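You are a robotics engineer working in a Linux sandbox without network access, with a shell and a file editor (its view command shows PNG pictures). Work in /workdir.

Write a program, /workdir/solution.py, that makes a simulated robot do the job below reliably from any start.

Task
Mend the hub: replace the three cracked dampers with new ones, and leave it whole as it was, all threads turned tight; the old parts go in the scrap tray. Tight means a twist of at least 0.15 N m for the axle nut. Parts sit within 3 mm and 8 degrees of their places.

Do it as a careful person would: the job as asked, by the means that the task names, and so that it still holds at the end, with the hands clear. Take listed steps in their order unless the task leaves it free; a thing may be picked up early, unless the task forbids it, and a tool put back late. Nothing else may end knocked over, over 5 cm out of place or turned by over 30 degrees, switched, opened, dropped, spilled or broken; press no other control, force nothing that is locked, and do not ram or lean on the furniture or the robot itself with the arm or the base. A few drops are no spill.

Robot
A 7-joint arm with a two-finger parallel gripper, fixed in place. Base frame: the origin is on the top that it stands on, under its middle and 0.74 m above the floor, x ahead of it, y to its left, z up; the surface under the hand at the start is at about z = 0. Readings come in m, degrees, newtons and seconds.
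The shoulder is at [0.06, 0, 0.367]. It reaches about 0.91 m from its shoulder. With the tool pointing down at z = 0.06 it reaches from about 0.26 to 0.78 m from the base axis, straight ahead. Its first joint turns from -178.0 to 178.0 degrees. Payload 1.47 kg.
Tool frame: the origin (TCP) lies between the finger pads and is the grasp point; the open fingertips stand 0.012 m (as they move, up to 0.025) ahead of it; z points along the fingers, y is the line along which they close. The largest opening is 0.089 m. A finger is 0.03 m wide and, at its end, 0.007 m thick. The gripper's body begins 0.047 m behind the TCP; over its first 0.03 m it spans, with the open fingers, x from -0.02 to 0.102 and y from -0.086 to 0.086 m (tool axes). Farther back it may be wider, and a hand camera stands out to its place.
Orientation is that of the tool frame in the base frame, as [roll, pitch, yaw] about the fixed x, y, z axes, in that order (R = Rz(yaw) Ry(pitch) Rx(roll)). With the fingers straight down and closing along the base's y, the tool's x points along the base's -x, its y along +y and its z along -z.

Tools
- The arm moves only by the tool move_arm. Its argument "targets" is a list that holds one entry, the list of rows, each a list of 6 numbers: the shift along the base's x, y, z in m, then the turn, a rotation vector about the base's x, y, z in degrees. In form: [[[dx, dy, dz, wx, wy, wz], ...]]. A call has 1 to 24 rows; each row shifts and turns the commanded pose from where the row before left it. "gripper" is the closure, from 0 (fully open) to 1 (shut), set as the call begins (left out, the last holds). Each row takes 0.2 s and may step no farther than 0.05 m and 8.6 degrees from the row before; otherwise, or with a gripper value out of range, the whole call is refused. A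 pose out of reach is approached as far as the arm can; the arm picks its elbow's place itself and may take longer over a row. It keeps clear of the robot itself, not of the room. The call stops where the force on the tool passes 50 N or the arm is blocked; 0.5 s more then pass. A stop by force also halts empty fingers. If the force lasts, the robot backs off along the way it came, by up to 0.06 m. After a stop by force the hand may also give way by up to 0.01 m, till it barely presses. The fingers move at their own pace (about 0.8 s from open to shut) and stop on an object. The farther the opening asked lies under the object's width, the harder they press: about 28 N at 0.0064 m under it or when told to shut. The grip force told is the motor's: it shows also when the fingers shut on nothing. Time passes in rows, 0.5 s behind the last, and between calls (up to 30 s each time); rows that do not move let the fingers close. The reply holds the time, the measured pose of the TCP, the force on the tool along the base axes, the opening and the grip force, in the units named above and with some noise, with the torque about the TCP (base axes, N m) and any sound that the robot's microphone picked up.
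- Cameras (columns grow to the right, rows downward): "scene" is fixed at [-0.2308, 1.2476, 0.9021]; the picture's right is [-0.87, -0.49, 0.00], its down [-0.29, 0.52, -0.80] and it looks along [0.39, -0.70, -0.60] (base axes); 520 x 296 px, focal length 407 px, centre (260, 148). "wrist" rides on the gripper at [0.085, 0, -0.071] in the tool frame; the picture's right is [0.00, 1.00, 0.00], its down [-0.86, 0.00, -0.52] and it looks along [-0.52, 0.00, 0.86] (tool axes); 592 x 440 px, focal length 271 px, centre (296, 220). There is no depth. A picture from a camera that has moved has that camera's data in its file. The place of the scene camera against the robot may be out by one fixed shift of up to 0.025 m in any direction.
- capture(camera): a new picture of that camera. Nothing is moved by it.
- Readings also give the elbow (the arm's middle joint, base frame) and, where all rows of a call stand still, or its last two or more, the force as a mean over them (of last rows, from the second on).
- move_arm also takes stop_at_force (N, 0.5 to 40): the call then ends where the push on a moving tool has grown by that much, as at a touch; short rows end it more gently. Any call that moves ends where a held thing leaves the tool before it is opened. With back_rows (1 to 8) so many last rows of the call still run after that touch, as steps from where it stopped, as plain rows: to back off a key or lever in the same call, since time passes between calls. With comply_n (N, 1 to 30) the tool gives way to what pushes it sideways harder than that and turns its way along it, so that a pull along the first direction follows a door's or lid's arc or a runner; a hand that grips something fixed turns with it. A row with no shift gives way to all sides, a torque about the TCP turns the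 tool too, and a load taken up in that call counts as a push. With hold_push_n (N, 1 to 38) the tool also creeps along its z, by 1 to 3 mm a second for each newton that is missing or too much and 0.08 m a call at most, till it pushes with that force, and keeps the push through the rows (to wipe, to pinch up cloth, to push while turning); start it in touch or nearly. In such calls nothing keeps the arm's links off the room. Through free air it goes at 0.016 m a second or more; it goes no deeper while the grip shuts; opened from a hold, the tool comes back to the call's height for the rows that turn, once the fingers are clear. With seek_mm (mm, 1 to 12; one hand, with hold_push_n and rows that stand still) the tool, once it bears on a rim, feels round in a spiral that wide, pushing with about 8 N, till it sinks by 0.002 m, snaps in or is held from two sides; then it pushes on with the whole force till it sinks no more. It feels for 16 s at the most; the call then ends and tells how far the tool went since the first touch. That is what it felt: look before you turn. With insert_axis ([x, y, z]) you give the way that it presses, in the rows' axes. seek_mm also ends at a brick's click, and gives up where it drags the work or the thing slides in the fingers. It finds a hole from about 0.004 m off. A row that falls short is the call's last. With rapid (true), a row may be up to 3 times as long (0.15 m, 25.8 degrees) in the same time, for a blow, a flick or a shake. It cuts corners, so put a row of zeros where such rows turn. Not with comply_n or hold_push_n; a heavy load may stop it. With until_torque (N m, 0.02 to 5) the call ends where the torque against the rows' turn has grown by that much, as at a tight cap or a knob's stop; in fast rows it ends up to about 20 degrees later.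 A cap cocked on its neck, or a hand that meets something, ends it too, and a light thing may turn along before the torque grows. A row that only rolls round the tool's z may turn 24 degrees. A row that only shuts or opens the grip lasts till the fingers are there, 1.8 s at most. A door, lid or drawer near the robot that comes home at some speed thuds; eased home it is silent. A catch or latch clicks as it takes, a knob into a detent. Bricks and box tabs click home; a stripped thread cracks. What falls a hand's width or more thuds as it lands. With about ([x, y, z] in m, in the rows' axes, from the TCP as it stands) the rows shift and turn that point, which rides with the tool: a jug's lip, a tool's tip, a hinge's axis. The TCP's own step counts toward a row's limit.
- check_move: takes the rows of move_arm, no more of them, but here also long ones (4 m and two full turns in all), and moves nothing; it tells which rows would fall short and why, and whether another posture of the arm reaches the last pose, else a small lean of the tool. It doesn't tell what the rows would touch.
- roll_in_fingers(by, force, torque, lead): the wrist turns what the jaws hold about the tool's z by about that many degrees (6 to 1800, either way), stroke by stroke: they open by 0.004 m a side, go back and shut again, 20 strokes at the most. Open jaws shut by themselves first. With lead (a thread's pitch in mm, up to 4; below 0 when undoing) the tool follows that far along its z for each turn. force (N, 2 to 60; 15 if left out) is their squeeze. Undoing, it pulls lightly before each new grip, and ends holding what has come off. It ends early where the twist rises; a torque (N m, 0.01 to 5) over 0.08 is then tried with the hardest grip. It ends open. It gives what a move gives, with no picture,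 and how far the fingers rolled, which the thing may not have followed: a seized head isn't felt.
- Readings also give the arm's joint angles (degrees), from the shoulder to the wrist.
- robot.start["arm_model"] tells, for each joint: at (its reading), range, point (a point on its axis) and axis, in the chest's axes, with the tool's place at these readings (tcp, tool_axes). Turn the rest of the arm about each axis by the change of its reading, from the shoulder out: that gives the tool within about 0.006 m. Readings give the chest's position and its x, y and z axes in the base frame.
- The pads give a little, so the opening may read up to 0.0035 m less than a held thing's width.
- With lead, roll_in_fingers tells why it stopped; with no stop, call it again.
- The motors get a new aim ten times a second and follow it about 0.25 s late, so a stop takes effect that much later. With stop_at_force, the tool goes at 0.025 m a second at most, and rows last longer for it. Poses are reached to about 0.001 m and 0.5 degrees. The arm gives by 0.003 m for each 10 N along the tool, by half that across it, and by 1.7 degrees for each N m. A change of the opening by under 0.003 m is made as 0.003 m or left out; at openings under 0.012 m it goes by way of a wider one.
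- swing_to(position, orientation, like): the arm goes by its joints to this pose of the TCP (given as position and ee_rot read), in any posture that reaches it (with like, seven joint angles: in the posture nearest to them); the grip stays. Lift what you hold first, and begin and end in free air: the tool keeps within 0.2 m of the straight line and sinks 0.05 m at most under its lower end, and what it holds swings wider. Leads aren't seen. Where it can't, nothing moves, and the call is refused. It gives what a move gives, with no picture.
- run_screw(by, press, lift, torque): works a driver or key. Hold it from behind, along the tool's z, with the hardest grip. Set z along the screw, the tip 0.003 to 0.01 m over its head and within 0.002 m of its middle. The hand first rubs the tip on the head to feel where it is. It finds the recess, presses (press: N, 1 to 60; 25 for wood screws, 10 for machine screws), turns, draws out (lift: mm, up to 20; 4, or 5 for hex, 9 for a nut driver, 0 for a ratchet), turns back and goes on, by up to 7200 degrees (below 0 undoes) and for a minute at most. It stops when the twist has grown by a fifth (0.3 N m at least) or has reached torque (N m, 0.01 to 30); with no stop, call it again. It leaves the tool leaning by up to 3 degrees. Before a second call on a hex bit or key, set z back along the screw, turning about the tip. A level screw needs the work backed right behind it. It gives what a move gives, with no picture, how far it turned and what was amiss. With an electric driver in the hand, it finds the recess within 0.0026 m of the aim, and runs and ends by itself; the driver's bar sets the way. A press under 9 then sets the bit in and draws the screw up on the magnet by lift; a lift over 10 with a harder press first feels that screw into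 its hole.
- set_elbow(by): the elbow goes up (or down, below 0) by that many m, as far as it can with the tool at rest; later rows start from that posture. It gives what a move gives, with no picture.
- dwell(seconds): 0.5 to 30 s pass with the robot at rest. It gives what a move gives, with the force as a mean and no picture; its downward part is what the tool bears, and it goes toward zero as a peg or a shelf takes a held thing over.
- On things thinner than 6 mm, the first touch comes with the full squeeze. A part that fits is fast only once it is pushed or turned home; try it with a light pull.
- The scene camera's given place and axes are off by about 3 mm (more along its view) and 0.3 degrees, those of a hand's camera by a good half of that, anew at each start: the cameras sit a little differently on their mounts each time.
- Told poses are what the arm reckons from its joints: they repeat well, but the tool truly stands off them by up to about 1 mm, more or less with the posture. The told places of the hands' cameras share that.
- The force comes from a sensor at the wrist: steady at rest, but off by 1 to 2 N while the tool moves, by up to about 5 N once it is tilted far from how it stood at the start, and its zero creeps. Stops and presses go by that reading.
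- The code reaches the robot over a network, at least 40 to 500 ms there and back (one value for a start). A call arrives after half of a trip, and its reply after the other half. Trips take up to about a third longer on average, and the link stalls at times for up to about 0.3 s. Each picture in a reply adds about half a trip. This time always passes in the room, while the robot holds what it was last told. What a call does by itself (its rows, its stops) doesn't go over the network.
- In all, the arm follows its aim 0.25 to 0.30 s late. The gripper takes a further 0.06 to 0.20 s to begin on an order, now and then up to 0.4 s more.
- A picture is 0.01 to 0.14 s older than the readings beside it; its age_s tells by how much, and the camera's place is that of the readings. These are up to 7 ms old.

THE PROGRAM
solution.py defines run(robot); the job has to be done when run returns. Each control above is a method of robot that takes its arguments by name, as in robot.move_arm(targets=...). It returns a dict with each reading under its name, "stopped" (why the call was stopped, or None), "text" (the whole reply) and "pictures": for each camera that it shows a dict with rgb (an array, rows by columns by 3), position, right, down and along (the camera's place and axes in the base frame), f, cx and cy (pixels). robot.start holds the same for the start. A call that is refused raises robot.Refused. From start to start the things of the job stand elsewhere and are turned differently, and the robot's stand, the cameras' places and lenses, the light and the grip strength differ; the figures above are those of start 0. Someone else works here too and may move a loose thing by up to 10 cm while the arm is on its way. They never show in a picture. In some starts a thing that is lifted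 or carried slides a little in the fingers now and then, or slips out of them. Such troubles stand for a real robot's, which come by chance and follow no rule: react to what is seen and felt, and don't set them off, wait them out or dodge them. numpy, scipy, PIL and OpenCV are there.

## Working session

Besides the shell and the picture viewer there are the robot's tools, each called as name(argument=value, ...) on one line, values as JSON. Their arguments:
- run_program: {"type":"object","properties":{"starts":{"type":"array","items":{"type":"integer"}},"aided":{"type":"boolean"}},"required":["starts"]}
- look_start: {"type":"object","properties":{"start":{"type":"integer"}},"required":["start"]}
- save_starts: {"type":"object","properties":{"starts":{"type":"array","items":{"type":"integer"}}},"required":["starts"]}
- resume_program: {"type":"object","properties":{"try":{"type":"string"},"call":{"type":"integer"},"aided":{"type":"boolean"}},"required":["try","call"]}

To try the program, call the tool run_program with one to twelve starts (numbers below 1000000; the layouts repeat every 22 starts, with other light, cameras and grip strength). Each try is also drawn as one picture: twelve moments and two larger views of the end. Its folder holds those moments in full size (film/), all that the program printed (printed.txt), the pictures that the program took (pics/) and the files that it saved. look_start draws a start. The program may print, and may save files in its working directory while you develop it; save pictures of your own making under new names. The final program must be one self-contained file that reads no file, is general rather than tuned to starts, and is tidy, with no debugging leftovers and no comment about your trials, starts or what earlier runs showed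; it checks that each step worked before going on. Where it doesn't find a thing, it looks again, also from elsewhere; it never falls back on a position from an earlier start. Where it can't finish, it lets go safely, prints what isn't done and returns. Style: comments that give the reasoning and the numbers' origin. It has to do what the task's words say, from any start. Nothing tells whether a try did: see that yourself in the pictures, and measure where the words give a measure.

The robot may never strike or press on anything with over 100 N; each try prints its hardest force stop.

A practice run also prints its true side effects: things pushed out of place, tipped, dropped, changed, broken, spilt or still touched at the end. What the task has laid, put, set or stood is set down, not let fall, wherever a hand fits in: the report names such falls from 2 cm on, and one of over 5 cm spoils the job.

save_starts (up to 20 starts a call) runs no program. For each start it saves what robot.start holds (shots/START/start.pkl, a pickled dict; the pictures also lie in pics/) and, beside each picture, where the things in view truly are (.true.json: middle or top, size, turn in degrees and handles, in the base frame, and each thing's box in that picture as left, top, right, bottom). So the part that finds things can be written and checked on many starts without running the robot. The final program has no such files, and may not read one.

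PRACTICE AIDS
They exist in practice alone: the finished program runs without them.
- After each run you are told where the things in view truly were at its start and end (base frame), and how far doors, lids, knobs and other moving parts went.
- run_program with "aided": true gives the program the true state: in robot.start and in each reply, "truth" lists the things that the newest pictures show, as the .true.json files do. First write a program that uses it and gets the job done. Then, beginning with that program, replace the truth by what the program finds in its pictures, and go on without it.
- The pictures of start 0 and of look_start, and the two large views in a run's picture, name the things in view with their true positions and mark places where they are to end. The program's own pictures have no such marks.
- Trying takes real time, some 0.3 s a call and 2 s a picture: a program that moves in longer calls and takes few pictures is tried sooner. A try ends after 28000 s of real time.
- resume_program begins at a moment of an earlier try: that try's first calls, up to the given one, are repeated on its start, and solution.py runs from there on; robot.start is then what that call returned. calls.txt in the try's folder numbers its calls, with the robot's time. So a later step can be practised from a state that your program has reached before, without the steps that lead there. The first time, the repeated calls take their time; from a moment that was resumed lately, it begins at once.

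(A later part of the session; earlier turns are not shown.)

```bash
cd /workdir && cat src/30_things.py
```

```text
# ---------------------------------------------------------------------------------------------
# The things. Sizes are in m, measured in close pictures. A part's origin is under its middle.

POCKET_RADIUS, POCKET_FLOOR, HUB_TOP, DAMPER_TOP = 0.0367, 0.046, 0.060, 0.070
SPROCKET_SEAT, SPACER_SEAT, NUT_SEAT, AXLE_TOP = 0.056, 0.098, 0.114, 0.131
BOLT_RADIUS, BOLT_TOP = 0.052, 0.0297
BOARD_TOP, TRAY_FLOOR, TRAY_RIM = 0.009, 0.004, 0.035

# A damper is two lobes, bevelled round both faces, and a web that joins them at the back. Its x
# runs out of the mouth of the slot between them, which in the hub is away from the axle.
LOBE = np.array([(-0.0140, -0.0051), (-0.0140, -0.0125), (0.0075, -0.0271), (0.0130, -0.0161), (0.0140, -0.0051)])
LOBE_FACE = np.array([(-0.0128, -0.0062), (-0.0128, -0.0118), (0.0070, -0.0252), (0.0117, -0.0157), (0.0127, -0.0062)])
WEB = np.array([(-0.0136, -0.005), (-0.0097, -0.005), (-0.0097, 0.005), (-0.0136, 0.005)])
POCKET = np.array([(-0.0148, 0.0129), (0.0078, 0.0282), (0.0138, 0.0163), (0.0151, 0),
                   (0.0138, -0.0163), (0.0078, -0.0282), (-0.0148, -0.0129)])
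NUT_PRISMS = [(ring(0.0125, 24), 0, 0.002, 'b'), (ring(0.011, 6), 0.002, 0.013, 'ts')]
SPACER_PRISMS = [(ring(0.0108, 28), 0, 0.016, 'tbs'), (ring(0.0071, 24)[::-1], 0, 0.016, 'tb')]
# The sprocket's origin is under its lugs. Plate, holes in it, bolt heads, boss, the bearing's seal.
SPROCKET_PRISMS = ([(ring(0.070), 0.019, 0.0238, ''), (ring(0.046, 48)[::-1], 0.019, 0.024, 'tb')]
                   + [(ring(0.006, 12, 0.062 * level(a)[:2])[::-1], 0.019, 0.024, 'tb') for a in range(30, 360, 60)]
                   + [(ring(0.006, 6, BOLT_RADIUS * level(a)[:2], a), 0.024, BOLT_TOP, 't') for a in range(0, 360, 60)]
                   + [(ring(0.020), 0, 0.041, ''), (ring(0.017), 0.041, 0.042, 't')])
AXLE_PRISM = (ring(0.006, 16), HUB_TOP, AXLE_TOP, '')

# The hub's origin is on the bench under the axle, its x toward a pocket. Open, it shows flange, body and bearing.
POCKETS = [Pose.upright(POCKET_RADIUS * level(yaw) + POCKET_FLOOR * UP, yaw) for yaw in (0, 120, 240)]
OPEN_HUB = Shape([(ring(0.065, 48), 0.040, 0.044, 't'), (ring(0.058, 48), 0.044, HUB_TOP, 't'),
                  (ring(0.016), 0.044, HUB_TOP, 't'), AXLE_PRISM]
                 + [((pocket @ np.c_[POCKET, np.zeros(len(POCKET))])[:, :2], POCKET_FLOOR, HUB_TOP, 't') for pocket in POCKETS],
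                 spacing=0.002)
CLOSED_HUB = Shape([(outline, z0 + SPROCKET_SEAT, z1 + SPROCKET_SEAT, edges) for outline, z0, z1, edges in SPROCKET_PRISMS]
                   + [(ring(0.012), SPACER_SEAT, 0.127, ''), AXLE_PRISM], spacing=0.002)


def block(low, high, rounding=0.0, R=np.eye(3)):
    """An obstacle: a box between two corners (in the axes R), with its upright edges rounded."""
    return Pose(R @ np.add(low, high) / 2, R), np.subtract(high, low) / 2, rounding


def post(radius, bottom, top, at=(0, 0, 0)):
    return block(np.add(at, (-radius, -radius, bottom)), np.add(at, (radius, radius, top)), radius)


class Kind:
    """What a part looks like, how it can lie and how the jaws can take it.

    shape, fitted_shape, held_shape: what shows of it when it lies loose, in its place, and in the jaws.
    colour, areas: the patches (m^2) that give it away from afar. `sure`: the least rating that it gets close by.
    period: the turn about z after which it is the same; `two_sided` if also when turned over.
    downs: the directions (own frame) that can point down at rest, each with how often the part
        must be set down and taken anew from there till it is upright.
    holds: for each pair of faces or edges that can be pinched, their middle, the closing
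        direction, the width, and two vectors from the middle to the sides of the patch touched.
    headings, tips: the grasps that can seat it take the first hold from straight above, with the
        tool's x at one of these headings and the fingertips this high over the part's bottom.
    """

    def __init__(self, name, shape, fitted_shape, blocks, colour, areas, sure, period, two_sided, downs, holds,
                 headings, tips, held_shape=None):
        self.name, self.shape, self.fitted_shape, self.blocks = name, shape, fitted_shape, blocks
        self.colour, self.areas, self.sure, self.period, self.two_sided = colour, areas, sure, period, two_sided
        self.holds, self.headings, self.tips, self.width = holds, headings, tips, holds[0][2]
        self.held_shape = held_shape or shape
        self.low, self.high = shape.corners.min(0), shape.corners.max(0)
        self.middle = (self.low + self.high) / 2
        # All parts are their own mirror images in y.
        self.rests = [(turn(UP, yaw) @ (unit(down) * [1, y, z]), regrips)
                      for z in ((1, -1) if two_sided else (1,)) for down, regrips in downs
                      for y in (1, -1) for yaw in range(0, 360, period)]

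    def bottom(self, pose):
        return (pose @ self.shape.corners)[:, 2].min()

    def turned_over(self, pose):
        return pose @ Pose(2 * self.middle * UP, np.diag([1, -1, -1]))

    def laid(self, R, place, floor):
        """The pose with these axes that has the middle over `place` and the lowest point on the floor."""
        middle = R @ self.middle
        return Pose([place[0] - middle[0], place[1] - middle[1], floor - self.bottom(Pose(R=R))], R)

    def attitudes(self, place):
        """All ways to stand or lean with the middle at a place, in steps of 15 degrees."""
        return [Pose(place, turn(level(side), tilt) @ turn(UP, yaw)) @ Pose(-self.middle)
                for tilt in range(0, 91 if self.two_sided else 181, 15)
                for side in np.linspace(0, 360, max(1, round(24 * np.sin(np.radians(tilt)))), endpoint=False)
                for yaw in range(0, self.period, 15)]

    def nearest_rest(self, R):
        """Let go with these axes: the turn by which it falls over, and the regrips that it then needs."""
        down, regrips = self.rests[np.argmin(np.round([down @ R[2] for down, _ in self.rests], 6))]
        return swing_between(R @ down, -UP), regrips


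def damper_shape(colour, sunk=0.0, squeeze=1.0):
    """What shows of a damper that is `sunk` so deep in a pocket, or squeezed to this share of its width."""
    prisms = [(WEB, sunk, 0.0237, 't' if sunk else 'tb')]
    for side in (1, -1):
        lobe, face = (outline[::side] * [1, side * squeeze] for outline in (LOBE, LOBE_FACE))
        prisms += [(lobe, sunk or 0.0017, 0.0219, 's'), ((lobe, face), 0.0219, 0.0237, 'lt')]
        prisms += [] if sunk else [((face, lobe), 0, 0.0017, 'bu')]
    return Shape(prisms, colour, matt=True)


def damper_kind(name, colour, sure):
    # It lies flat, on its mouth, on its back or on a flank.
    # The jaws take its tips, its mouth and back, its faces, or a flank and the far tip.
    # In a pocket its upper 0.01 stands out, and the fingertips stay 0.0017 over the hub.
    return Kind(name, damper_shape(colour), damper_shape(colour, sunk=HUB_TOP - POCKET_FLOOR),
                [block((-0.014, -0.027, 0), (0.014, 0.027, 0.024), 0.008)],
                colour, areas=(4e-4, 6e-3), sure=sure, period=360, two_sided=True,
                downs=[(-UP, 0), ((1, 0, 0), 1), ((-1, 0, 0), 1), ((-0.557, 0.830, 0), 2)],
                holds=[((0.0075, 0, 0.012), (0, 1, 0), 0.053, (0.012 * UP, 0 * UP)),
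                       ((0, 0, 0.012), (1, 0, 0), 0.0275, (0.012 * UP, (0, 0.008, 0))),
                       ((0, 0, 0.012), (0, 0, 1), 0.024, ((0.011, 0, 0), (0, 0.015, 0)))]
                + [((-0.0033, -0.0073 * y, 0.012), (-0.557, 0.830 * y, 0), 0.045, (0.012 * UP, (0.002, 0.0013 * y, 0)))
                   for y in (1, -1)],
                headings=[0, 180], tips=0.0157, held_shape=damper_shape(colour, squeeze=0.97))


NEW_DAMPER, OLD_DAMPER = damper_kind('new damper', 'black', 0.45), damper_kind('cracked damper', 'brown', 0.33)
NUT = Kind('axle nut', Shape(NUT_PRISMS + [(ring(0.0064, 24)[::-1], 0, 0.013, 'tb')], 'gold'), Shape(NUT_PRISMS, 'gold'),
           [post(0.0125, 0, 0.013)], 'gold', areas=(8e-5, 1.2e-3), sure=0.25, period=60, two_sided=False,
           downs=[(-UP, 0), ((0, 0.99, 0.26), 1), (UP, 2)],
           holds=[((0, 0, 0.0075), level(a), 0.019, (0.0055 * UP, 0.005 * level(a + 90))) for a in (90, 30, 150)]
           + [((0, 0, 0.006), level(a), 0.024, (0.006 * UP, 0 * UP)) for a in (0, 60, 120)],
           headings=range(0, 360, 60), tips=0.0045)
SPACER = Kind('spacer', Shape(SPACER_PRISMS, 'grey'), Shape(SPACER_PRISMS[:1] + [(ring(0.006, 16), 0.016, 0.033, '')]),
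              [post(0.011, 0, 0.016)], 'grey', areas=(8e-5, 1.2e-3), sure=0.3, period=15, two_sided=True,
              downs=[(-UP, 0), ((1, 0, 0), 1)],
              holds=[((0, 0, 0.008), level(a), 0.022, (0.008 * UP, 0 * UP)) for a in range(90, 270, 15)]
              + [((0, 0, 0.008), UP, 0.016, (0.009 * level(0), 0.009 * level(90)))],
              headings=range(0, 360, 15), tips=0.003, held_shape=Shape(SPACER_PRISMS))
SPROCKET = Kind('sprocket', *[Shape(SPROCKET_PRISMS, spacing=0.002)] * 2,
                [post(0.075, 0, 0.024), post(0.021, 0, 0.042)]
                + [post(0.006, 0.024, BOLT_TOP, BOLT_RADIUS * level(a)) for a in range(0, 360, 60)],
                'warm', areas=(2e-5, 3e-4), sure=0.45, period=120, two_sided=False, downs=[(-UP, 0)],
                holds=[((0, 0, 0.034), (0, 1, 0), 0.0415, (0.006 * UP, 0 * UP))], headings=range(0, 360, 15), tips=0.028)


# ---------------------------------------------------------------------------------------------
# The hand, as boxes in the tool's frame.

def fingertip(opening):
    """How far the fingertips stand ahead of the TCP: they swing forward on links as they close."""
    return float(np.interp(opening, [0, 0.018, 0.036, 0.053, 0.071, 0.089], [0.0243, 0.025, 0.0242, 0.0223, 0.0183, 0.0122]))


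def box_corners(low, high):
    return np.array([(x, y, z) for x in (low[0], high[0]) for y in (low[1], high[1]) for z in (low[2], high[2])])


def finger_boxes(opening):
    """Pad, knuckle and links of both fingers, each as two opposite corners."""
    gap, tip = opening / 2, fingertip(opening)
    parts = [(0.015, gap, gap + 0.010, tip - 0.030, tip), (0.016, gap + 0.002, gap + 0.022, tip - 0.060, tip - 0.030),
             (0.020, gap - 0.002, max(gap + 0.042, 0.06), -0.085, tip - 0.052)]
    return [((-x, side * y0, z0), (x, side * y1, z1)) for x, y0, y1, z0, z1 in parts for side in (-1, 1)]


def blank_out(view, points, margin):
    """Mark as unusable what a convex thing with these corners covers, and `margin` pixels round it."""
    hull = cv2.convexHull(np.clip(view.project(points), -3000, 3000).round().astype(np.int32))
    cv2.fillConvexPoly(view.usable, hull, 0)
    cv2.polylines(view.usable, [hull], True, 0, 2 * margin + 1)


def blank_out_hand(view, opening, margin):
    for low, high in finger_boxes(opening):
        blank_out(view, view.tool @ box_corners(low, high), margin)
    view.usable[-45:] = 0  # the gripper's body


# ---------------------------------------------------------------------------------------------
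# Finding things.

def colour_mask(view, name):
    """The usable pixels of a colour. The bands are wide, for shade and shine."""
    hue, sat, val = hsv(view.plain)
    # Where the picture is overexposed, colours fade toward cyan, yellow and white: a bolt is then a white speck.
    burnt = view.smoothed.max(2) > 247
    pale = burnt & (sat < 0.3)
    specks = cv2.morphologyEx((view.smoothed[..., 0] > 240).astype(np.uint8), cv2.MORPH_TOPHAT,
                              cv2.getStructuringElement(cv2.MORPH_ELLIPSE, (11, 11))) > 0
    masks = {
        'blue': lambda: (hue > 172) & (hue < 220) & (sat > np.where(burnt, 0.09, 0.17)) & (val > 0.2),
        'red': lambda: ((hue < 14) | (hue > 345)) & (sat > 0.35) & (val > 0.25),
        'wood': lambda: (hue > 20) & np.where(pale, (hue < 66) & (sat > 0.02), (hue < 46) & (sat > 0.2) & (sat < 0.62) & (val > 0.42)),
        'white': lambda: np.where(burnt, sat < 0.04, (sat < 0.14) & (val > 0.58)),
        'gold': lambda: (hue > 33) & (hue < 70) & (val > 0.12) & (sat > np.interp(hue, [38, 46], [0.58, 0.2])) & ~pale,
        'warm': lambda: (view.plain[..., :2].min(2) - view.plain[..., 2] > 18) | specks,
        'black': lambda: (val < 0.25) & ((sat < 0.3) | (val < 0.15)),
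        'brown': lambda: (hue > 12) & (hue < 38) & (sat > 0.3) & (val > 0.12) & (val < 0.62),
        'grey': lambda: (sat < 0.16) & (val > 0.25),
    }
    return masks[name]() & (view.usable > 0)


def blobs(view, colour, height, areas):
    """Patches of a colour whose area (m^2, seen face on at this height) is within bounds.

    Gives each one's place at that height and the share of bench, board or tray round it, which
    tells a loose part from a drawing on the leaflet.
    """
    ground = colour_mask(view, 'blue') | colour_mask(view, 'wood') | colour_mask(view, 'red')
    count, labels, stats, centres = cv2.connectedComponentsWithStats(colour_mask(view, colour).astype(np.uint8))
    found = []
    for i in np.flatnonzero(stats[1:, 4] >= 4) + 1:
        place = view.at_height(centres[i], height)
        ray = place - view.camera.p
        depth = ray @ view.camera.R[:, 2]
        area = stats[i, 4] * (depth / view.f) ** 2 * depth / np.linalg.norm(ray)
        if areas[0] < area < areas[1] and depth < 1.2:
            x, y, w, h = stats[i, :4]
            window = np.s_[max(y - 8, 0):y + h + 8, max(x - 8, 0):x + w + 8]
            patch = (labels[window] == i).astype(np.uint8)
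            band = cv2.dilate(patch, np.ones((13, 13))) > cv2.dilate(patch, np.ones((5, 5)))
            found.append((place, ground[window][band].mean()))
    return found


def find_bolt_circle(view, height):
    """Poses of the sprocket (yaw to within 60 degrees) that put its bolts on gold spots, best first."""
    spots = np.array([place for place, _ in blobs(view, SPROCKET.colour, height + BOLT_TOP - 0.001, SPROCKET.areas)])
    found = []
    for a in spots:
        for b in spots:
            if abs(np.linalg.norm(b - a) - BOLT_RADIUS) < 0.007:
                centre = a + turn(UP, 60) @ (b - a)
                bolts = centre + np.array([turn(UP, k) @ (a - centre) for k in range(0, 360, 60)])
                gaps = np.linalg.norm(bolts[:, None] - spots, axis=2)
                hit = gaps.min(1) < 0.007
                if hit.sum() >= 4:
                    seen = spots[gaps.argmin(1)[hit]]
                    centre = centre + (seen - bolts[hit]).mean(0)
                    yaw = np.degrees(np.angle(np.sum(((seen - centre) @ [1, 1j, 0]) ** 6))) / 6
                    found.append((hit.sum(), Pose.upright([centre[0], centre[1], height], yaw)))
    return [pose for _, pose in sorted(found, key=lambda f: -f[0])]


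def rectangle(half_x, half_y, z, n=5):
    """Points round a level rectangle."""
    corners = np.array([(-half_x, -half_y, z), (half_x, -half_y, z), (half_x, half_y, z), (-half_x, half_y, z)])
    return np.vstack([np.linspace(a, b, n, endpoint=False) for a, b in zip(corners, np.roll(corners, -1, 0))])


def locate(views, colour, inside, outside, period, near, within):
    """Find a big thing of one colour by trying all places and yaws, coarsely at first.

    `inside` are points on it (own frame), `outside` points on the bench just beside it.
    Gives the pose, and the share of the points on it that show its colour.
    """
    maps = []
    for view in views:
        own, bench = (colour_mask(view, name).astype(np.float32) for name in (colour, 'blue'))
        maps.append(cv2.GaussianBlur(np.dstack([own - bench, bench - own, view.usable.astype(np.float32)]), (0, 0), 1.5))

    def shares(maps, points, channel, places, yaw):
        points = places[:, None] + points @ turn(UP, yaw).T
        seen = sum(view.sample(image, view.project(points)) for view, image in zip(views, maps))
        return (seen[..., channel] / np.maximum(seen[..., 2], 1)).mean(1)

    def best(maps, places, yaws):
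        table = np.array([shares(maps, inside, 0, places, yaw) + shares(maps, outside, 1, places, yaw) for yaw in yaws])
        i, j = np.unravel_index(table.argmax(), table.shape)
        return table[i, j], places[j], yaws[i]

    # The first pass may be out by half its step, about 6 pixels, so it counts a colour that lies that near.
    lenient = [cv2.dilate(image, np.ones((13, 13))) for image in maps]
    starts = [best(lenient, square(near, within, 0.025), [yaw]) for yaw in np.arange(0, period, 10)]
    results = []
    for score, place, yaw in sorted(starts, key=lambda s: -s[0])[:6]:
        for step in (0.012, 0.006, 0.003, 0.0015):
            score, place, yaw = best(maps, square(place, 3 * step, step), yaw + np.arange(-2, 3) * step * 300)
        results.append((score, place, yaw))
    _, place, yaw = max(results, key=lambda s: s[0])
    return Pose.upright(place, yaw), shares(maps, inside, 0, place[None], yaw)[0]


def find_tray(views, near, within):
    return locate(views, 'red', np.vstack([rectangle(0.094, 0.074, TRAY_RIM), rectangle(0.05, 0.04, TRAY_FLOOR, 2)]),
                  rectangle(0.108, 0.088, TRAY_RIM), 180, near, within)


def find_board(views, near, within):
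    return locate(views, 'wood', np.vstack([rectangle(0.104, 0.104, BOARD_TOP), rectangle(0.05, 0.05, BOARD_TOP, 2)]),
                  rectangle(0.117, 0.117, BOARD_TOP), 90, near, within)


# The leaflet is a sheet 0.42 wide and 0.305 long that leans back by 30 degrees. Its origin is
# the middle of its lower edge, with y pointing back.
LEAFLET_SLOPE = np.array([0, 0.5, 0.866])


def find_leaflet(views, near, within):
    def on_sheet(across, up):
        return [np.array([x, 0, 0]) + s * LEAFLET_SLOPE for x in across for s in up]

    inside = on_sheet(np.linspace(-0.2, 0.2, 9), [0.008, 0.295]) + on_sheet([-0.203, 0.203], np.linspace(0.03, 0.25, 6))
    outside = [(x, -0.008, 0) for x in np.linspace(-0.2, 0.2, 9)] + on_sheet([-0.222, 0.222], [0.0, 0.02, 0.04])
    return locate(views, 'white', np.array(inside), np.array(outside), 360, near, within)


def silhouette(view, shape, pose):
    mask = np.zeros(view.usable.shape, np.uint8)
    for solid in shape.solids:
        low, high = (np.round(view.project(pose @ rim) * 16).astype(np.int32) for rim in solid)
        for face in [high, *np.stack([low, np.roll(low, -1, 0), np.roll(high, -1, 0), high], 1)]:
            cv2.fillPoly(mask, [face], 1, shift=4)
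    return mask


def overlap(shape, pose, views):
    """How well the part's colour fills its silhouette and stays within it, 0 to 1."""
    shares = []
    for view in views:
        body = silhouette(view, shape, pose) & view.usable
        colour = colour_mask(view, shape.colour)
        if body.any():
            core, wide = (op(body, np.ones((3, 3))) > 0 for op in (cv2.erode, cv2.dilate))
            spill = colour & ~wide & (cv2.dilate(body, np.ones((15, 15))) > 0)
            if shape.colour == 'grey':
                # Bare steel mirrors what is round it, and may lie on steel: it is enough if a quarter is grey.
                shares.append(min(1, 4 * (colour & core).sum() / (core.sum() + 1)) ** 2)
            else:
                shares.append((colour & core).sum() / (core.sum() + spill.sum() + 1))
    return float(np.mean(shares)) if shares else 0.0


def rate(shape, pose, views):
    """How sure it is that the shape lies so, 0 to 1."""
    return match(shape, pose, views) * (np.sqrt(overlap(shape, pose, views)) if shape.colour else 1)


def edge_maps(view, blur):
    """For twelve directions in the picture, how much of an edge across each lies within `blur` pixels."""
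    dx, dy = (cv2.Sobel(view.smoothed, cv2.CV_32F, *order) / 8 for order in ((1, 0), (0, 1)))
    gain = view.usable / (20 + np.linalg.norm(view.smoothed, axis=2))
    for angle in np.arange(12) * np.pi / 12:
        along, across = (np.linalg.norm(dx * np.cos(a) + dy * np.sin(a), axis=2) * gain for a in (angle, angle + np.pi / 2))
        contrast = np.maximum(along - 1.5 * across, 0)
        sharp = contrast ** 2 / (contrast ** 2 + 0.05 ** 2)
        yield cv2.GaussianBlur(cv2.dilate(sharp, np.ones((2 * blur,) * 2)), (0, 0), blur)


def best_fit(shape, poses, views, within, slack, axes=np.eye(3), rise=0.0, blur=1):
    """The best fit, and its rating, from any of these poses shifted by up to `within` aside and `rise` up or down.

    Each pose is first shifted to where its edges lie best on like edges in the views; the best 20 are then fitted.
    """
    middle = np.mean([pose @ shape.corners.mean(0) for pose in poses], axis=0)
    shifts = np.vstack([square(z * UP, within, 0.001 * blur) for z in ticks(rise, 0.001 * blur)])
    scorers = []
    for view in views:
        offsets = np.round(view.project(middle + shifts) - view.project(middle)).astype(int)
        reach = min(np.abs(offsets).max(), 150)
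        scorers.append((view, [np.pad(edges, reach) for edges in edge_maps(view, blur)], 2 * reach + 1,
                        np.clip(offsets, -reach, reach).T + reach))
    ranked = []
    for pose in poses:
        scores = 0
        for view, maps, size, (columns, rows) in scorers:
            points, normals, outline = (column[::blur] for column in view.edge_points(shape, pose))
            bins = np.round(np.arctan2(normals[:, 1], normals[:, 0]) * 12 / np.pi).astype(int) % 12
            weights, total = (1 + 2 * outline).tolist(), np.zeros((size, size), np.float32)
            for (u, v), k, weight in zip(view.project(pose @ points).round().astype(int).tolist(), bins, weights):
                total += weight * maps[k][v:v + size, u:u + size]
            scores = scores + total[rows, columns] / (sum(weights) + 20 / blur)
        ranked.append((scores.max(), pose.shifted(shifts[scores.argmax()])))
    fitted = [fit(shape, pose, views, slack, axes=axes)[0] for _, pose in sorted(ranked, key=lambda r: -r[0])[:20]]
    return max(((pose, rate(shape, pose, views)) for pose in fitted), key=lambda r: r[1])
```

```bash
cd /workdir && cat src/70_job.py; cat tmp/mc2.py; cat tmp/mc1.py
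```

```text
# ---------------------------------------------------------------------------------------------
# The job.

LEAD = 0.00125  # the axle's thread rises this much in a turn
# The nut is turned in strokes from one side of the wrist's range to the other, by whole flats.
STROKE = 240
# Parts have about 0.0008 of room in their places: feeling round in steps of 0.0011 cannot miss.
NUDGES = 0.0011 * np.array(sorted(((x, y, 0) for x in range(-3, 4) for y in range(-1, 2)),
                                  key=lambda n: n[0] ** 2 + 1.5 * n[1] ** 2)[:15])


class HubJob(Worker):
    def __init__(self, robot):
        super().__init__(robot)
        self.hub, self.tray, self.board = (
            self.room.add(Thing(blocks, Pose(), False)) for blocks in (HUB_BLOCKS, TRAY_BLOCKS, BOARD_BLOCKS))
        self.nut, self.spacer, self.sprocket, *dampers = (
            self.room.add(Part(kind)) for kind in [NUT, SPACER, SPROCKET] + 3 * [OLD_DAMPER] + 3 * [NEW_DAMPER])
        self.cracked, self.spares = dampers[:3], dampers[3:]
        self.overviews = []
        # Where each part belongs, in the hub's frame.
        self.homes = {part: Pose(z * UP) for part, z in
                      ((self.nut, NUT_SEAT), (self.spacer, SPACER_SEAT), (self.sprocket, SPROCKET_SEAT))}
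        self.homes.update(zip(dampers, 2 * POCKETS))

    def steps(self):
        """The spares are found before the hub is opened, so that it is not left open for want of them."""
        def each(verb, action, parts):
            return [(verb.format(part.kind.name), functools.partial(action, part)) for part in parts]

        stack = [self.nut, self.spacer, self.sprocket]
        return ([('find the things', self.survey), ('measure the hub', self.measure_hub)]
                + each('find a {}', self.find_spare, self.spares)
                + each('take the {} off', self.put_aside, stack)
                + [('find the pockets', self.find_pockets)]
                + each('put a {} in the tray', self.scrap, self.cracked)
                + each('fit a {}', self.fit_part, self.spares)
                + each('put the {} back', self.fit_part, stack[:0:-1])
                + [('screw the axle nut on tight', self.screw_on), ('check the tray', self.check_scrap)])

    def home(self, part):
        return self.hub.pose @ self.homes[part]

    # -- Finding

    def survey(self):
        """Find the hub by its ring of bolts, and round it the tray, the board and the leaflet."""
        start = azimuth(self.arm.pose.p)
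        sides = iter((0, 30, -30, 60, -60, 90, -90, 15, -15))
        while not self.hub.known:
            side = next(sides, None)
            if side is None:
                raise Mishap('the hub is not to be found')
            view = self.overview(start + side)
            self.overviews.append(view)
            for pose in find_bolt_circle(view, SPROCKET_SEAT)[:1]:
                self.hub.pose, rating, _ = fit(CLOSED_HUB, pose.shifted(-SPROCKET_SEAT * UP), [view], FLAT)
                self.hub.known = rating > 0.35
        hub, shift = self.hub.pose.p, 3 * len(self.overviews) % 11
        self.overviews += [self.overview(azimuth(hub) + side + shift) for side in (-40, -5, 30)]
        self.room.map_bench(self.overviews)
        for thing, finder in ((self.tray, find_tray), (self.board, find_board), (self.room.leaflet, find_leaflet)):
            thing.pose, share = finder(self.overviews, hub, 0.45)
            # Some of a thing may be hidden or out of the pictures.
            thing.known = share > 0.4
        if not (self.tray.known and self.board.known and self.room.leaflet.known):
            raise Mishap('the tray, the board or the leaflet is not to be found')
        self.lowest = 0.045

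    def measure_hub(self):
        """Views from all round and from two heights agree only with the camera's true seat, so they give that too."""
        views, centre = [], self.hub.pose.p
        for height, side in ((0.30, 0), (0.17, -90), (0.17, 0), (0.17, 90)):
            self.travel(Pose(centre + height * UP, pointing_down(azimuth(centre) + side)))
            views.append(self.look())
        pose, rating, mount = fit(CLOSED_HUB, self.hub.pose, views, [0.005, 0.005, 0, 0, 0, 3], (10, 8, 6, 4, 3, 2, 1.5),
                                  mount_slack=[0.002, 0.002, 0.003, 0.2, 0.2, 0.2])
        if rating < 0.5:
            raise Mishap('the hub does not look as it should')
        self.hub.pose, self.mount = pose, mount
        for part in (self.spacer, self.sprocket):
            part.pose, part.known, part.fitted = self.home(part), True, True
        if not self.is_fitted(self.nut, views):
            raise Mishap('the axle nut is not to be seen')

    def is_fitted(self, part, views):
        """Whether the views show the part in its place (the nut: anywhere on the thread)."""
        kind, home = part.kind, self.home(part)
        poses = [home]
        if part is self.nut:
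            poses = [home @ Pose.upright(z * UP, yaw) for z in (0, 0.004, 0.008, 0.013) for yaw in range(-30, 30, 10)]
        pose, rating = best_fit(kind.fitted_shape, poses, views, 0.001, [0.0005, 0.0005, 0.002, 0, 0, 3])
        is_down = part is self.nut or pose.p[2] < home.p[2] + 0.003
        part.known = part.fitted = rating > kind.sure and span(pose.p, home.p) < 0.003 and is_down
        if part.fitted:
            part.pose = Pose([*home.p[:2], max(pose.p[2], home.p[2])], pose.R) if part is self.nut else home
        return part.fitted

    def hub_views(self, hub=None, distance=0.19):
        centre = (hub or self.hub.pose).p + 0.08 * UP
        return [view for view in (self.look_at(centre, distance, side) for side in (-60, 60)) if view]

    def locate_hub(self):
        """The hub stands loose, and may have been pushed with all that is in it. If it is gone, look from farther off."""
        shape, before = CLOSED_HUB if self.sprocket.fitted else OPEN_HUB, self.hub.pose
        pose = before
        for distance, within in ((0.19, 0.02), (0.35, 0.11), (0.19, 0.02)):
            views = self.hub_views(pose, distance)
            starts = [Pose.upright(pose.p, yaw) for yaw in range(0, 120, 5)]
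            pose, rating = best_fit(shape, starts, views, within, FLAT, blur=2) if views else (pose, 0)
            if rating > 0.4 and distance < 0.2:
                turned = wrap(pose.yaw - before.yaw, 60)
                # The first measure is the finer one, so it stands unless this one is clearly another.
                if span(pose.p, before.p) > 0.0007 or abs(turned) > 1.5:
                    self.hub.pose = Pose.upright(pose.p, before.yaw + turned)
                    for part in self.homes:
                        if part.fitted:
                            part.pose = self.hub.pose @ before.inverse() @ part.pose
                return

    def locate_part(self, part):
        """Make sure that a part's place is known. One that was lost over the hub may have dropped into its place."""
        if part.known or part is self.held:
            return
        if span(part.pose.p, self.hub.pose.p) < 0.08:
            self.is_fitted(part, self.hub_views())
            # Steel on steel, the spacer is hard to tell from the bearing under it: the jaws feel for it.
            if part is self.spacer and part.known:
                with contextlib.suppress(Mishap):
                    self.pinch(part)
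                self.recover()
        if not part.known:
            self.find(part)

    def find_spare(self, part):
        part.pose = self.board.pose
        self.find(part, self.overviews)

    def find_pockets(self):
        """The pockets lie under every other bolt of the sprocket: the cracked dampers show which."""
        views = self.hub_views()

        def rating(hub):
            return sum(rate(OLD_DAMPER.fitted_shape, hub @ self.homes[part], views) for part in self.cracked)

        other = self.hub.pose @ Pose.upright((0, 0, 0), 60)
        if rating(other) > rating(self.hub.pose):
            self.hub.pose, self.homes[self.sprocket] = other, Pose.upright(SPROCKET_SEAT * UP, -60)
        for part in self.cracked:
            part.pose = self.home(part)
        if not any([self.is_fitted(part, views) for part in self.cracked]):
            raise Mishap('the cracked dampers are not to be seen')

    # -- Taking apart

    def take(self, part):
        """Have the part in hand, clear of the hub."""
        if part is self.held:
            return
        on_axle = span(part.pose.p, self.hub.pose.p) < 0.005
        if part is self.nut and part.fitted:
            self.pinch(part, -STROKE / 2)
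            self.unscrew()
        else:
            self.pinch(part)
        self.lift(part, AXLE_TOP + 0.01 if on_axle else part.kind.bottom(part.pose) + 0.035)

    def park(self, shunned=()):
        """Set the held part down on the bare bench, by choice well off these things."""
        radius = np.abs(self.held.kind.high[:2]).max()
        if not self.set_down(self.room.free_places(radius, self.hub.pose.p, [thing.pose.p for thing in shunned])):
            raise Mishap(f'there is no room for the {self.held.kind.name}')

    def put_aside(self, part):
        self.locate_part(part)
        if part is self.held or self.hub.gaps(part.middle[None])[0] < 0.04 + part.kind.high[0]:
            self.take(part)
            # It stays there for long, so it leaves the hand room at the hub and at the other loose parts.
            self.park([self.hub] + [other for other in self.room.parts() if not other.fitted])

    def in_tray(self, part):
        x, y, z = self.tray.pose.inverse() @ part.middle
        return part.known and abs(x) < 0.09 and abs(y) < 0.07 and z < TRAY_RIM

    def locate_tray(self):
        """The tray is loose, and may have been moved with all that is in it. Gives the view of it."""
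        before = self.tray.pose
        view = self.look_at(before.p, 0.3) or self.overview(azimuth(before.p))
        pose, share = find_tray([view], before.p, 0.15)
        pose = Pose.upright(pose.p, before.yaw + wrap(pose.yaw - before.yaw, 180))
        if share > 0.4:
            for part in filter(self.in_tray, self.homes):
                part.pose = pose @ before.inverse() @ part.pose
            self.tray.pose = pose
        return view

    def scrap(self, part):
        if self.held is None or self.balked is not None:
            self.locate_tray()
        self.locate_part(part)
        if self.in_tray(part) and part.may_stay:
            return
        self.take(part)
        # The tray's ends are filled first, which leaves most room for the fingers.
        spots = [(abs(y) / 2 - abs(x), self.tray.pose @ [x, y, TRAY_FLOOR])
                 for x in np.linspace(-0.06, 0.06, 9) for y in np.linspace(-0.04, 0.04, 5)]
        if not self.set_down(spots):
            # Taken anew from the open bench, it can be held another way.
            self.park()
        if not self.in_tray(part):
            raise Mishap('a cracked damper is not in the tray')

    # -- Putting together

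    def can_seat(self):
        """Whether the held part sits about as in a seating grasp, so that the fingers will clear the hub."""
        tool = self.grip.inverse()
        return (angle_between(tool.R[:, 2], -UP) < 12 and abs(self.arm.width - self.held.kind.width) < 0.004
                and any(abs(wrap(tool.yaw - grasp.yaw)) < 15 and span(tool.p, grasp.p) < 0.01
                        and -0.004 < tool.p[2] - grasp.p[2] < 0.008 for _, grasp in seating_grasps(self.held)))

    def take_for_seating(self, part):
        """A part that lies badly or far off is first set down nearer and more upright; twice is enough for any."""
        for _ in range(4):
            self.take(part)
            if self.can_seat():
                return
            self.park()
        raise Mishap(f'the {part.kind.name} will not come upright')

    def seat(self, goal, entry, depth):
        """Lower the held part till its bottom is at `depth` or under; at the height `entry` it goes in or meets a rim."""
        def tool(height, nudge=(0, 0, 0), yaw=0):
            pose = Pose([*goal.p[:2], height], turn(UP, yaw) @ goal.R) @ self.grip.inverse()
            return pose.shifted(pose.R @ nudge)

        def goes_down(height, *offsets):
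            self.arm.toward(tool(height + 0.005, *offsets), 0.004, stop_at_force=TOUCH + 4)
            self.arm.toward(tool(goal.p[2] - 0.006, *offsets), 0.002, stop_at_force=push)
            # A part that seems to stand high may have slid down in the fingers.
            if self.held_bottom() > depth:
                self.look()
            return self.held_bottom() < depth

        part = self.held
        # The sprocket's lugs may rub in the dampers' slots; a light part would turn in the fingers under more than a touch.
        push = 3 * TOUCH if part is self.sprocket else TOUCH
        self.travel(tool(entry + 0.015))
        self.look()
        if not self.can_seat():
            raise Mishap(f'the {part.kind.name} has slid in the fingers')
        for nudge in NUDGES:
            if goes_down(entry, nudge):
                return
            if part is self.sprocket and self.held_bottom() < DAMPER_TOP + 0.003:
                # It is on the axle, but its lugs have missed the dampers' slots. It looks the
                # same when turned by 60 degrees, so after a fall it may be out by that much.
                other = -60 * np.sign(wrap(self.arm.pose.yaw - azimuth(goal.p)))
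                for yaw in np.add.outer([0, 2.5, -2.5], [other, 0]).ravel():
                    self.arm.toward(self.arm.aim.shifted((DAMPER_TOP + 0.005 - self.held_bottom()) * UP), 0.004)
                    if goes_down(DAMPER_TOP, nudge, yaw):
                        return
                break
        # Set down and taken anew, the part sits in the fingers as it should.
        self.park()
        raise Mishap(f'the {part.kind.name} does not go in')

    def round_goal(self, part, side):
        """The place of a part that fits at any yaw, turned so that the camera comes to this side."""
        centre = self.home(part).p
        return Pose.upright(centre, azimuth(centre) + side - self.grip.inverse().yaw)

    def fit_part(self, part):
        self.locate_part(part)
        if part.fitted and part.may_stay:
            return
        part.goal = None if part is self.spacer else self.home(part)
        self.take_for_seating(part)
        goal = part.goal or self.round_goal(part, 0)
        self.seat(goal, HUB_TOP if part in self.spares else AXLE_TOP, goal.p[2] + 0.0025)
        self.let_go()
        if not self.is_fitted(part, [self.look()]):
            raise Mishap(f'the {part.kind.name} does not sit as it should')

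    # -- The nut

    def turn_nut(self, degrees, pace, **options):
        """Turn the nut (anticlockwise from above), following its thread. Tells whether the turn was stopped."""
        grip = self.arm.pose.inverse() @ self.nut.pose
        stopped = self.arm.step(LEAD * degrees / 360 * UP, degrees * UP, turn_pace=pace, rapid=True, **options)
        self.nut.pose = self.arm.pose @ grip
        return stopped

    def regrip_nut(self, side):
        """Open, turn by whole flats till the camera is at this side, and shut again."""
        back = 60 * round((side - wrap(self.arm.pose.yaw - azimuth(self.arm.pose.p))) / 60)
        self.arm.open(NUT.width + PLAY)
        self.arm.step(rotation=back * UP, turn_pace=24)
        if abs(self.arm.shut() - NUT.width) > 0.004:
            self.nut.known = False
            raise Mishap('the jaws missed the axle nut')

    def nut_holds(self):
        """Pull by 0.003: the arm gives that much for 10 N, and a free nut weighs next to nothing."""
        before = self.arm.load()
        self.arm.step(0.003 * UP)
        holds = before - self.arm.load() > 3
        self.arm.step(-0.003 * UP)
        return holds

    def unscrew(self):
        """Ends with the nut free in the jaws. The thread holds it for about 0.008 of the axle."""
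        for stroke in range(14):
            if stroke:
                self.regrip_nut(-STROKE / 2)
                self.turn_nut(STROKE, 24)
            else:
                self.turn_nut(24, 4)
                self.turn_nut(STROKE - 24, 24)
            if self.nut.pose.p[2] > NUT_SEAT + 0.005 and not self.nut_holds():
                return
        self.nut.known = False
        raise Mishap('the axle nut does not come off')

    def screw_on(self):
        nut = self.nut
        self.locate_part(nut)
        if not nut.fitted:
            self.take_for_seating(nut)
            self.seat(self.round_goal(nut, STROKE / 2), AXLE_TOP, AXLE_TOP - 0.006)
            # Let go and taken anew, the nut is on the tool's axis.
            self.let_go()
            if not self.is_fitted(nut, self.hub_views()):
                raise Mishap('the axle nut is not on the axle')
        self.pinch(nut, STROKE / 2)
        self.arm.step(-0.001 * UP)
        for stroke in range(16):
            if stroke:
                self.regrip_nut(STROKE / 2)
            flats = self.arm.opening
            stopped = self.turn_nut(-STROKE, 12, until_torque=0.2)
            if (stopped or self.arm.opening > flats + 0.001) and self.tighten(flats):
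                break
        else:
            nut.known = False
            raise Mishap('the axle nut does not tighten')
        self.arm.open(NUT.width + PLAY)
        self.arm.glide(backed_off(self.arm.aim, HOVER), 0.015)
        if not self.is_fitted(nut, self.hub_views()):
            raise Mishap('the axle nut is not to be seen')
        # A nut that binds in the upper half of its way is cocked on the thread.
        if nut.pose.p[2] > NUT_SEAT + 0.0035:
            self.put_aside(nut)
            raise Mishap('the axle nut binds before it is down')

    def tighten(self, flats):
        """Turn on in small steps till the nut's corners pry the jaws apart, which takes about 0.3 N m."""
        twists = []
        while len(twists) < 3 or (len(twists) < 8 and self.arm.opening < flats + 0.0007):
            self.turn_nut(-2.5, 2.5)
            twists.append(self.arm.reply['moment'][2])
        # One reading is good to 0.07 N m, the mean of three to 0.04: the 0.15 that is asked is then sure.
        return np.mean(twists[-3:]) > 0.23

    def check_scrap(self):
        view = self.locate_tray()
        for part in self.cracked:
            if part.known:
                part.pose, rating = best_fit(part.kind.shape, [part.pose], [view], 0.008, FLAT)
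                part.known = rating > part.kind.sure
        for part in self.cracked:
            if not self.in_tray(part):
                self.scrap(part)

    # -- The whole

    def persist(self, step):
        """Try a step till it works, 15 times at the most. Gives what went wrong last, or None."""
        trouble = None
        for _ in range(15):
            try:
                if trouble:
                    self.recover()
                    if self.mount and not self.held:
                        self.locate_hub()
                step()
                return None
            except (Mishap, self.arm.robot.Refused) as mishap:
                trouble = mishap
        return trouble

    def stand_back(self):
        """Set down what is still held, and lift the hand clear."""
        if self.persist(lambda: self.held and self.park()) and self.held:
            self.arm.step(-self.held_bottom() * UP, pace=0.004, stop_at_force=TOUCH)
            self.let_go()
        self.arm.step(max(0.25 - self.arm.aim.p[2], 0) * UP)


def run(robot):
    job = HubJob(robot)
    steps = job.steps()
    for i, (_, step) in enumerate(steps):
        trouble = job.persist(step)
        if trouble:
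            print(f'Stopped, as {trouble}. Not done:', '; '.join(name for name, _ in steps[i:]))
            job.persist(job.recover)
            break
    else:
        print('The hub is mended.')
    job.persist(job.stand_back)
exec(open('/workdir/tmp/lib.py').read()); exec(open('/workdir/tmp/dry_more.py').read())
from multiprocessing import Pool
def feasible(job,part):
    k=part.kind; reach={}
    if any(job.can_enter(part.pose@g,k.width,-0.004,part) for _,g in seating_grasps(part)): return True
    for tool,width,share in other_grasps(k,part.pose):
        key=tool.R.round(3).tobytes()
        if key not in reach: reach[key]=any(is_plain(job.arm.chain.solve(tool.shifted(d*level(azimuth(tool.p))))) for d in (-0.025,0.025))
        if reach[key] and lowest_point(tool,width)>0.001 and job.can_enter(tool,width,-0.004,part) and releases(k,tool.inverse()@part.pose,width): return True
    return False
def one(a):
    l,i,p,R=a; job=JOB(RUNS[l],12); part=job.spares[i]; part.pose=Pose(p,R); part.goal=job.home(part); arm=job.arm; t=time.time(); rng=np.random.default_rng(1); out=[]
    job.look=lambda:1; nv=[]
    def tv(g): pass
    job.travel=tv; arm.shut=lambda:0; arm.step=lambda *a,**k:None
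    def tw(g,*a,**k): arm.pose=g
    arm.toward=tw; r0=span(part.middle,SHOULDER); f0=(job.room.leaflet.pose.inverse()@part.middle)[:2].round(2)
    for n in range(4):
        nv.append(sum(bool(job.look_at(part.middle,0.2,s)) for s in (-60,60)))
        if feasible(job,part): return n and 'L%d r%.2f %s ok %s views %s %.0fs'%(l,r0,f0,out,nv,time.time()-t)
        b=part.pose; part.known=False; job.push_out(part); w=part.pose.p-b.p
        if not w.any(): break
        out.append((round(np.linalg.norm(w),2).item(),round(wrap(heading_of(w)-job.room.leaflet.pose.yaw))))
        part.pose=part.kind.laid(turn(UP,rng.normal(0,20))@b.R,b@part.kind.middle+w*(1-0.005/np.linalg.norm(w)),job.room.floor(part.middle)+0.0002)
    return 'L%d r%.2f %s FAIL %s views %s %.0fs'%(l,r0,f0,out,nv,time.time()-t)
if __name__=='__main__':
    A=[r[0] for r in pickle.load(open('tmp/mc1.pk','rb')) if not r[1] and r[3]<0.865]
    A+=[(18,2,np.array([x,y,0.0002]),turn(UP,a)) for x,y,a in ((0.771,0.267,-23),(0.792,0.27,-23),(0.808,0.265,0),(0.823,0.258,-15),(0.857,0.242,-15))]
    with Pool(2) as P:
        for r in P.imap(one,A):
            if r: print(r,flush=True)
exec(open('/workdir/tmp/lib.py').read()); exec(open('/workdir/tmp/dry_more.py').read())
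from multiprocessing import Pool
def samples(l,N):
    job=JOB(RUNS[l],12); rng=np.random.default_rng(l); out=[]
    for i,part in enumerate(job.spares):
        k=part.kind; n=0
        for _ in range(200):
            place=part.middle+rng.uniform(0.04,0.1)*level(rng.uniform(0,360)); pose=k.laid(turn(UP,rng.uniform(0,360)),place,job.room.floor(place)+0.0002)
            c=pose@k.shape.corners
            if job.room.gaps(c+0.001*UP,part).min()>0.0005 and job.room.gaps(c*[1,1,0]+0.025*UP,part).min()>0.005 and job.room.lookup(job.room.to_edge,place)>0.03 and job.room.lookup(job.room.to_cloth,c).min()>0.005:
                out.append((l,i,pose.p,pose.R)); n+=1
                if n==N: break
    return out
class No(Exception): pass
def one(a):
    l,i,p,R=a; job=JOB(RUNS[l],12); part=job.spares[i]; part.pose=Pose(p,R); part.goal=job.home(part)
    def po(part): raise No
    job.push_out=po; t=time.time()
    k=part.kind; r=any(job.can_enter(part.pose@g,k.width,-0.004,part) for _,g in seating_grasps(part)); reach={}
    if not r:
        for tool,width,share in other_grasps(k,part.pose):
            key=tool.R.round(3).tobytes()
            if key not in reach: reach[key]=any(is_plain(job.arm.chain.solve(tool.shifted(d*level(azimuth(tool.p))))) for d in (-0.025,0.025))
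            if reach[key] and lowest_point(tool,width)>0.001 and job.can_enter(tool,width,-0.004,part) and releases(k,tool.inverse()@part.pose,width): r=1; break
    return a,r,time.time()-t,span(part.middle,SHOULDER),job.room.leaflet.pose.inverse()@part.middle
if __name__=='__main__':
    A=sum([samples(l,int(sys.argv[1])) for l in RUNS],[]) if sys.argv[1].isdigit() else [r[0] for r in pickle.load(open(sys.argv[1],'rb')) if not r[1]]
    with Pool(2) as P: R=P.map(one,A,4)
    if sys.argv[1].isdigit(): pickle.dump(R,open('tmp/mc1.pk','wb'))
    F=[r for r in R if not r[1]]; print(len(RUNS),len(R),'no grasp',len(F),'mean time %.1f, fail time %.1f'%(np.mean([r[2] for r in R]),np.mean([r[2] for r in F])))
    print('; '.join('L%d r%.2f (%.2f %.2f)'%(r[0][0],r[3],*r[4][:2]) for r in F))
```

```bash
cd /workdir && cat tmp/lib.py tmp/dry_more.py | head -80; cat tmp/t9.py; cat src/10_vision.py | sed -n 1,110p
```

```text
import os; os.environ['OMP_NUM_THREADS']='1'
import glob,pickle,gzip,sys
for _f in sorted(glob.glob('/workdir/src/*.py')): exec(compile(open(_f).read(),_f,'exec'))
np.set_printoptions(suppress=True,linewidth=200)
def draw(view,items,scale=3,crop=None):
    im=cv2.resize(view.rgb[:,:,::-1],None,fx=scale,fy=scale,interpolation=cv2.INTER_CUBIC)
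    al=[]
    for shape,pose in items:
        idx,o=shape.edges_seen(pose.inverse()@view.camera.p)
        px=(view.project(pose@shape.points[idx])+0.5)*scale-0.5; al.append(px)
        for p,k in zip(px,o): cv2.circle(im,tuple(np.round(np.clip(p,-9999,9999)*16).astype(int).tolist()),14,(0,255,0) if k else (255,0,255),-1,cv2.LINE_AA,4)
    if crop:
        c=np.vstack(al).mean(0).astype(int); h=crop//2
        im=cv2.copyMakeBorder(im,h,h,h,h,0); c=np.clip(c,0,np.array(im.shape[1::-1])-crop); im=im[c[1]:c[1]+crop,c[0]:c[0]+crop]
    return im
def tile(ims,cols,out='/workdir/tmp/a.png'):
    ims=list(ims)
    while len(ims)%cols: ims.append(ims[0]*0)
    cv2.imwrite(out,np.vstack([np.hstack(ims[i:i+cols]) for i in range(0,len(ims),cols)]))
def RUN(r): return glob.glob('/workdir/runs/%s*'%r)[0] if not r.startswith('/') else r
@functools.lru_cache
def CAST(run):
    fs=sorted(glob.glob(run+'/pics/*_wrist.png'),key=lambda f:int(os.path.basename(f).split('_')[0]))
    return colour_cast(dict(rgb=cv2.imread(fs[0])[:,:,::-1]))
def LV(run,n,blank=True):
    run=RUN(run); d=pickle.load(open('%s/v%04d.pkl'%(run,n),'rb'))
    vs=sorted(glob.glob(run+'/v*.pkl')); fs=sorted(glob.glob(run+'/pics/*_wrist.png'),key=lambda f:int(os.path.basename(f).split('_')[0]))
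    f=fs[len(fs)-len(vs)+vs.index('%s/v%04d.pkl'%(run,n))]
    d['pic']['rgb']=cv2.imread(f)[:,:,::-1]
    v=View(d['pic'],*([CAST(run)] if 'colour_cast' in globals() else []),Pose(*d['mount']) if d['mount'] else Pose()); v.d=d
    if blank: blank_out_hand(v,d['opening'],3 if d['mount'] else 8)
    return v
class Fake:
    class Refused(Exception): pass
    def __init__(s,start): s.start={'pictures':{'wrist':{'rgb':np.full((9,9,3),(105,132,147),'u1')}},**start}
def JOB(run,i):
    st=pickle.load(gzip.open('%s/state%02d.pk'%(RUN(run),i))); job=HubJob(Fake(st['start']))
    if 'v2' not in st: st['things'].insert(1, st['things'].pop(4))
    for t,(p,R,known,fitted) in zip(job.room.things,st['things']):
        t.pose,t.known=Pose(p,R),known
        if fitted is not None: t.fitted=fitted
    job.mount=st['mount'] and Pose(*st['mount']); job.lowest=st['lowest']; room=job.room
    room.bare=np.unpackbits(st['bare'])[:room.bare.size].reshape(room.bare.shape)>0
    room.to_cloth,room.to_edge=st['to_cloth'].astype(float),st['to_edge'].astype(float)
    for k,h in zip(list(job.homes)[:3],st['homes']): job.homes[k]=Pose(*h)
    job.arm.note(st['reply'],Pose(*st['aim'])); return job
RUNS={}
for _r in sorted(glob.glob('/workdir/runs/048*')+glob.glob('/workdir/runs/057*')):
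    if os.path.exists(_r+'/state99.pk'): RUNS[int(_r.split('start')[-1])%22]=_r
RUNS=dict(sorted(RUNS.items()))
__name__='x'
exec(open('/workdir/tmp/mc2.py').read())
import cProfile,pstats,signal,io
def h(*a): raise KeyboardInterrupt
signal.signal(signal.SIGALRM,h)
for a in ((18,2,np.array([0.771,0.267,0.0002]),turn(UP,-23)),(18,2,np.array([0.823,0.258,0.0002]),turn(UP,-15))):
    pr=cProfile.Profile(); signal.alarm(25); pr.enable()
    try: print(one(a))
    except KeyboardInterrupt: print('cut')
    pr.disable(); signal.alarm(0); s=io.StringIO(); pstats.Stats(pr,stream=s).sort_stats('cumtime').print_stats(11); print('\n'.join(l[:110].replace('/workdir/src/','') for l in s.getvalue().split('\n')[7:18]))
import contextlib
import copy
import functools
import itertools
import time

import cv2
import numpy as np
from scipy.spatial.transform import Rotation

UP = np.array([0.0, 0.0, 1.0])


def unit(vectors):
    return np.asarray(vectors) / np.linalg.norm(vectors, axis=-1, keepdims=True)


def turn(axis, degrees):
    """The matrix of a turn about an axis."""
    return cv2.Rodrigues(unit(axis) * np.radians(degrees))[0]


def rotation_vector(matrix):
    """Axis times angle (degrees) of a turn."""
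    return Rotation.from_matrix(matrix).as_rotvec(degrees=True)


def level(degrees):
    """The level unit vector with this heading."""
    return np.array([np.cos(np.radians(degrees)), np.sin(np.radians(degrees)), 0.0])


def heading_of(vector):
    return np.degrees(np.arctan2(vector[1], vector[0]))


def angle_between(a, b):
    return np.degrees(np.arccos(np.clip(unit(a) @ unit(b), -1, 1)))


def swing_between(a, b):
    """The least turn that takes direction a to b."""
    axis = np.cross(a, b)
    return turn(axis if np.linalg.norm(axis) > 1e-9 else [1, 0, 0], angle_between(a, b))


def wrap(degrees, period=360.0):
    return (degrees + period / 2) % period - period / 2


def ticks(half, step):
    """Steps both ways from 0, up to `half`."""
    count = int(half / step + 1e-6)
    return step * np.arange(-count, count + 1)


def square(centre, half, step):
    """A level grid of points round a centre."""
    return centre + np.array([(x, y, 0) for x in ticks(half, step) for y in ticks(half, step)])


class Pose:
    """A frame: its origin p and its axes, the columns of R."""

    def __init__(self, p=(0, 0, 0), R=np.eye(3)):
        self.p, self.R = np.array(p, float), np.array(R, float)

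    @staticmethod
    def upright(p, yaw):
        return Pose(p, turn(UP, yaw))

    def __matmul__(self, other):
        if isinstance(other, Pose):
            return Pose(self.p + self.R @ other.p, self.R @ other.R)
        return np.asarray(other) @ self.R.T + self.p

    def inverse(self):
        return Pose(-self.R.T @ self.p, self.R.T)

    def shifted(self, shift):
        return Pose(self.p + shift, self.R)

    def nudged(self, step):
        """Moved by a shift (m) and a rotation vector (radians) about its own origin."""
        return Pose(self.p + step[:3], cv2.Rodrigues(np.asarray(step[3:], float))[0] @ self.R)

    @property
    def yaw(self):
        return heading_of(self.R[:, 0])

    @property
    def tilt(self):
        return angle_between(self.R[:, 2], UP)


def ring(radius, corners=32, at=(0, 0), phase=0.0):
    """A regular polygon, anticlockwise."""
    angles = np.radians(phase) + np.arange(corners) * 2 * np.pi / corners
    return np.asarray(at) + radius * np.c_[np.cos(angles), np.sin(angles)]


class Shape:
    """A solid made of upright prisms, with points along its edges to be looked for in pictures.

    A prism is (outline, bottom, top, edges); one that tapers has two outlines. An anticlockwise
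    outline adds matter, a clockwise one cuts a hole. `edges` names those that show: t(op),
    b(ottom), s(ides), and the l(ower) or u(pper) rim of a taper where it joins an upright wall.
    `colour` is given where the whole solid has one that can be told from the rest.
    Of a `matt` solid only the edges on its outline show.
    """
```

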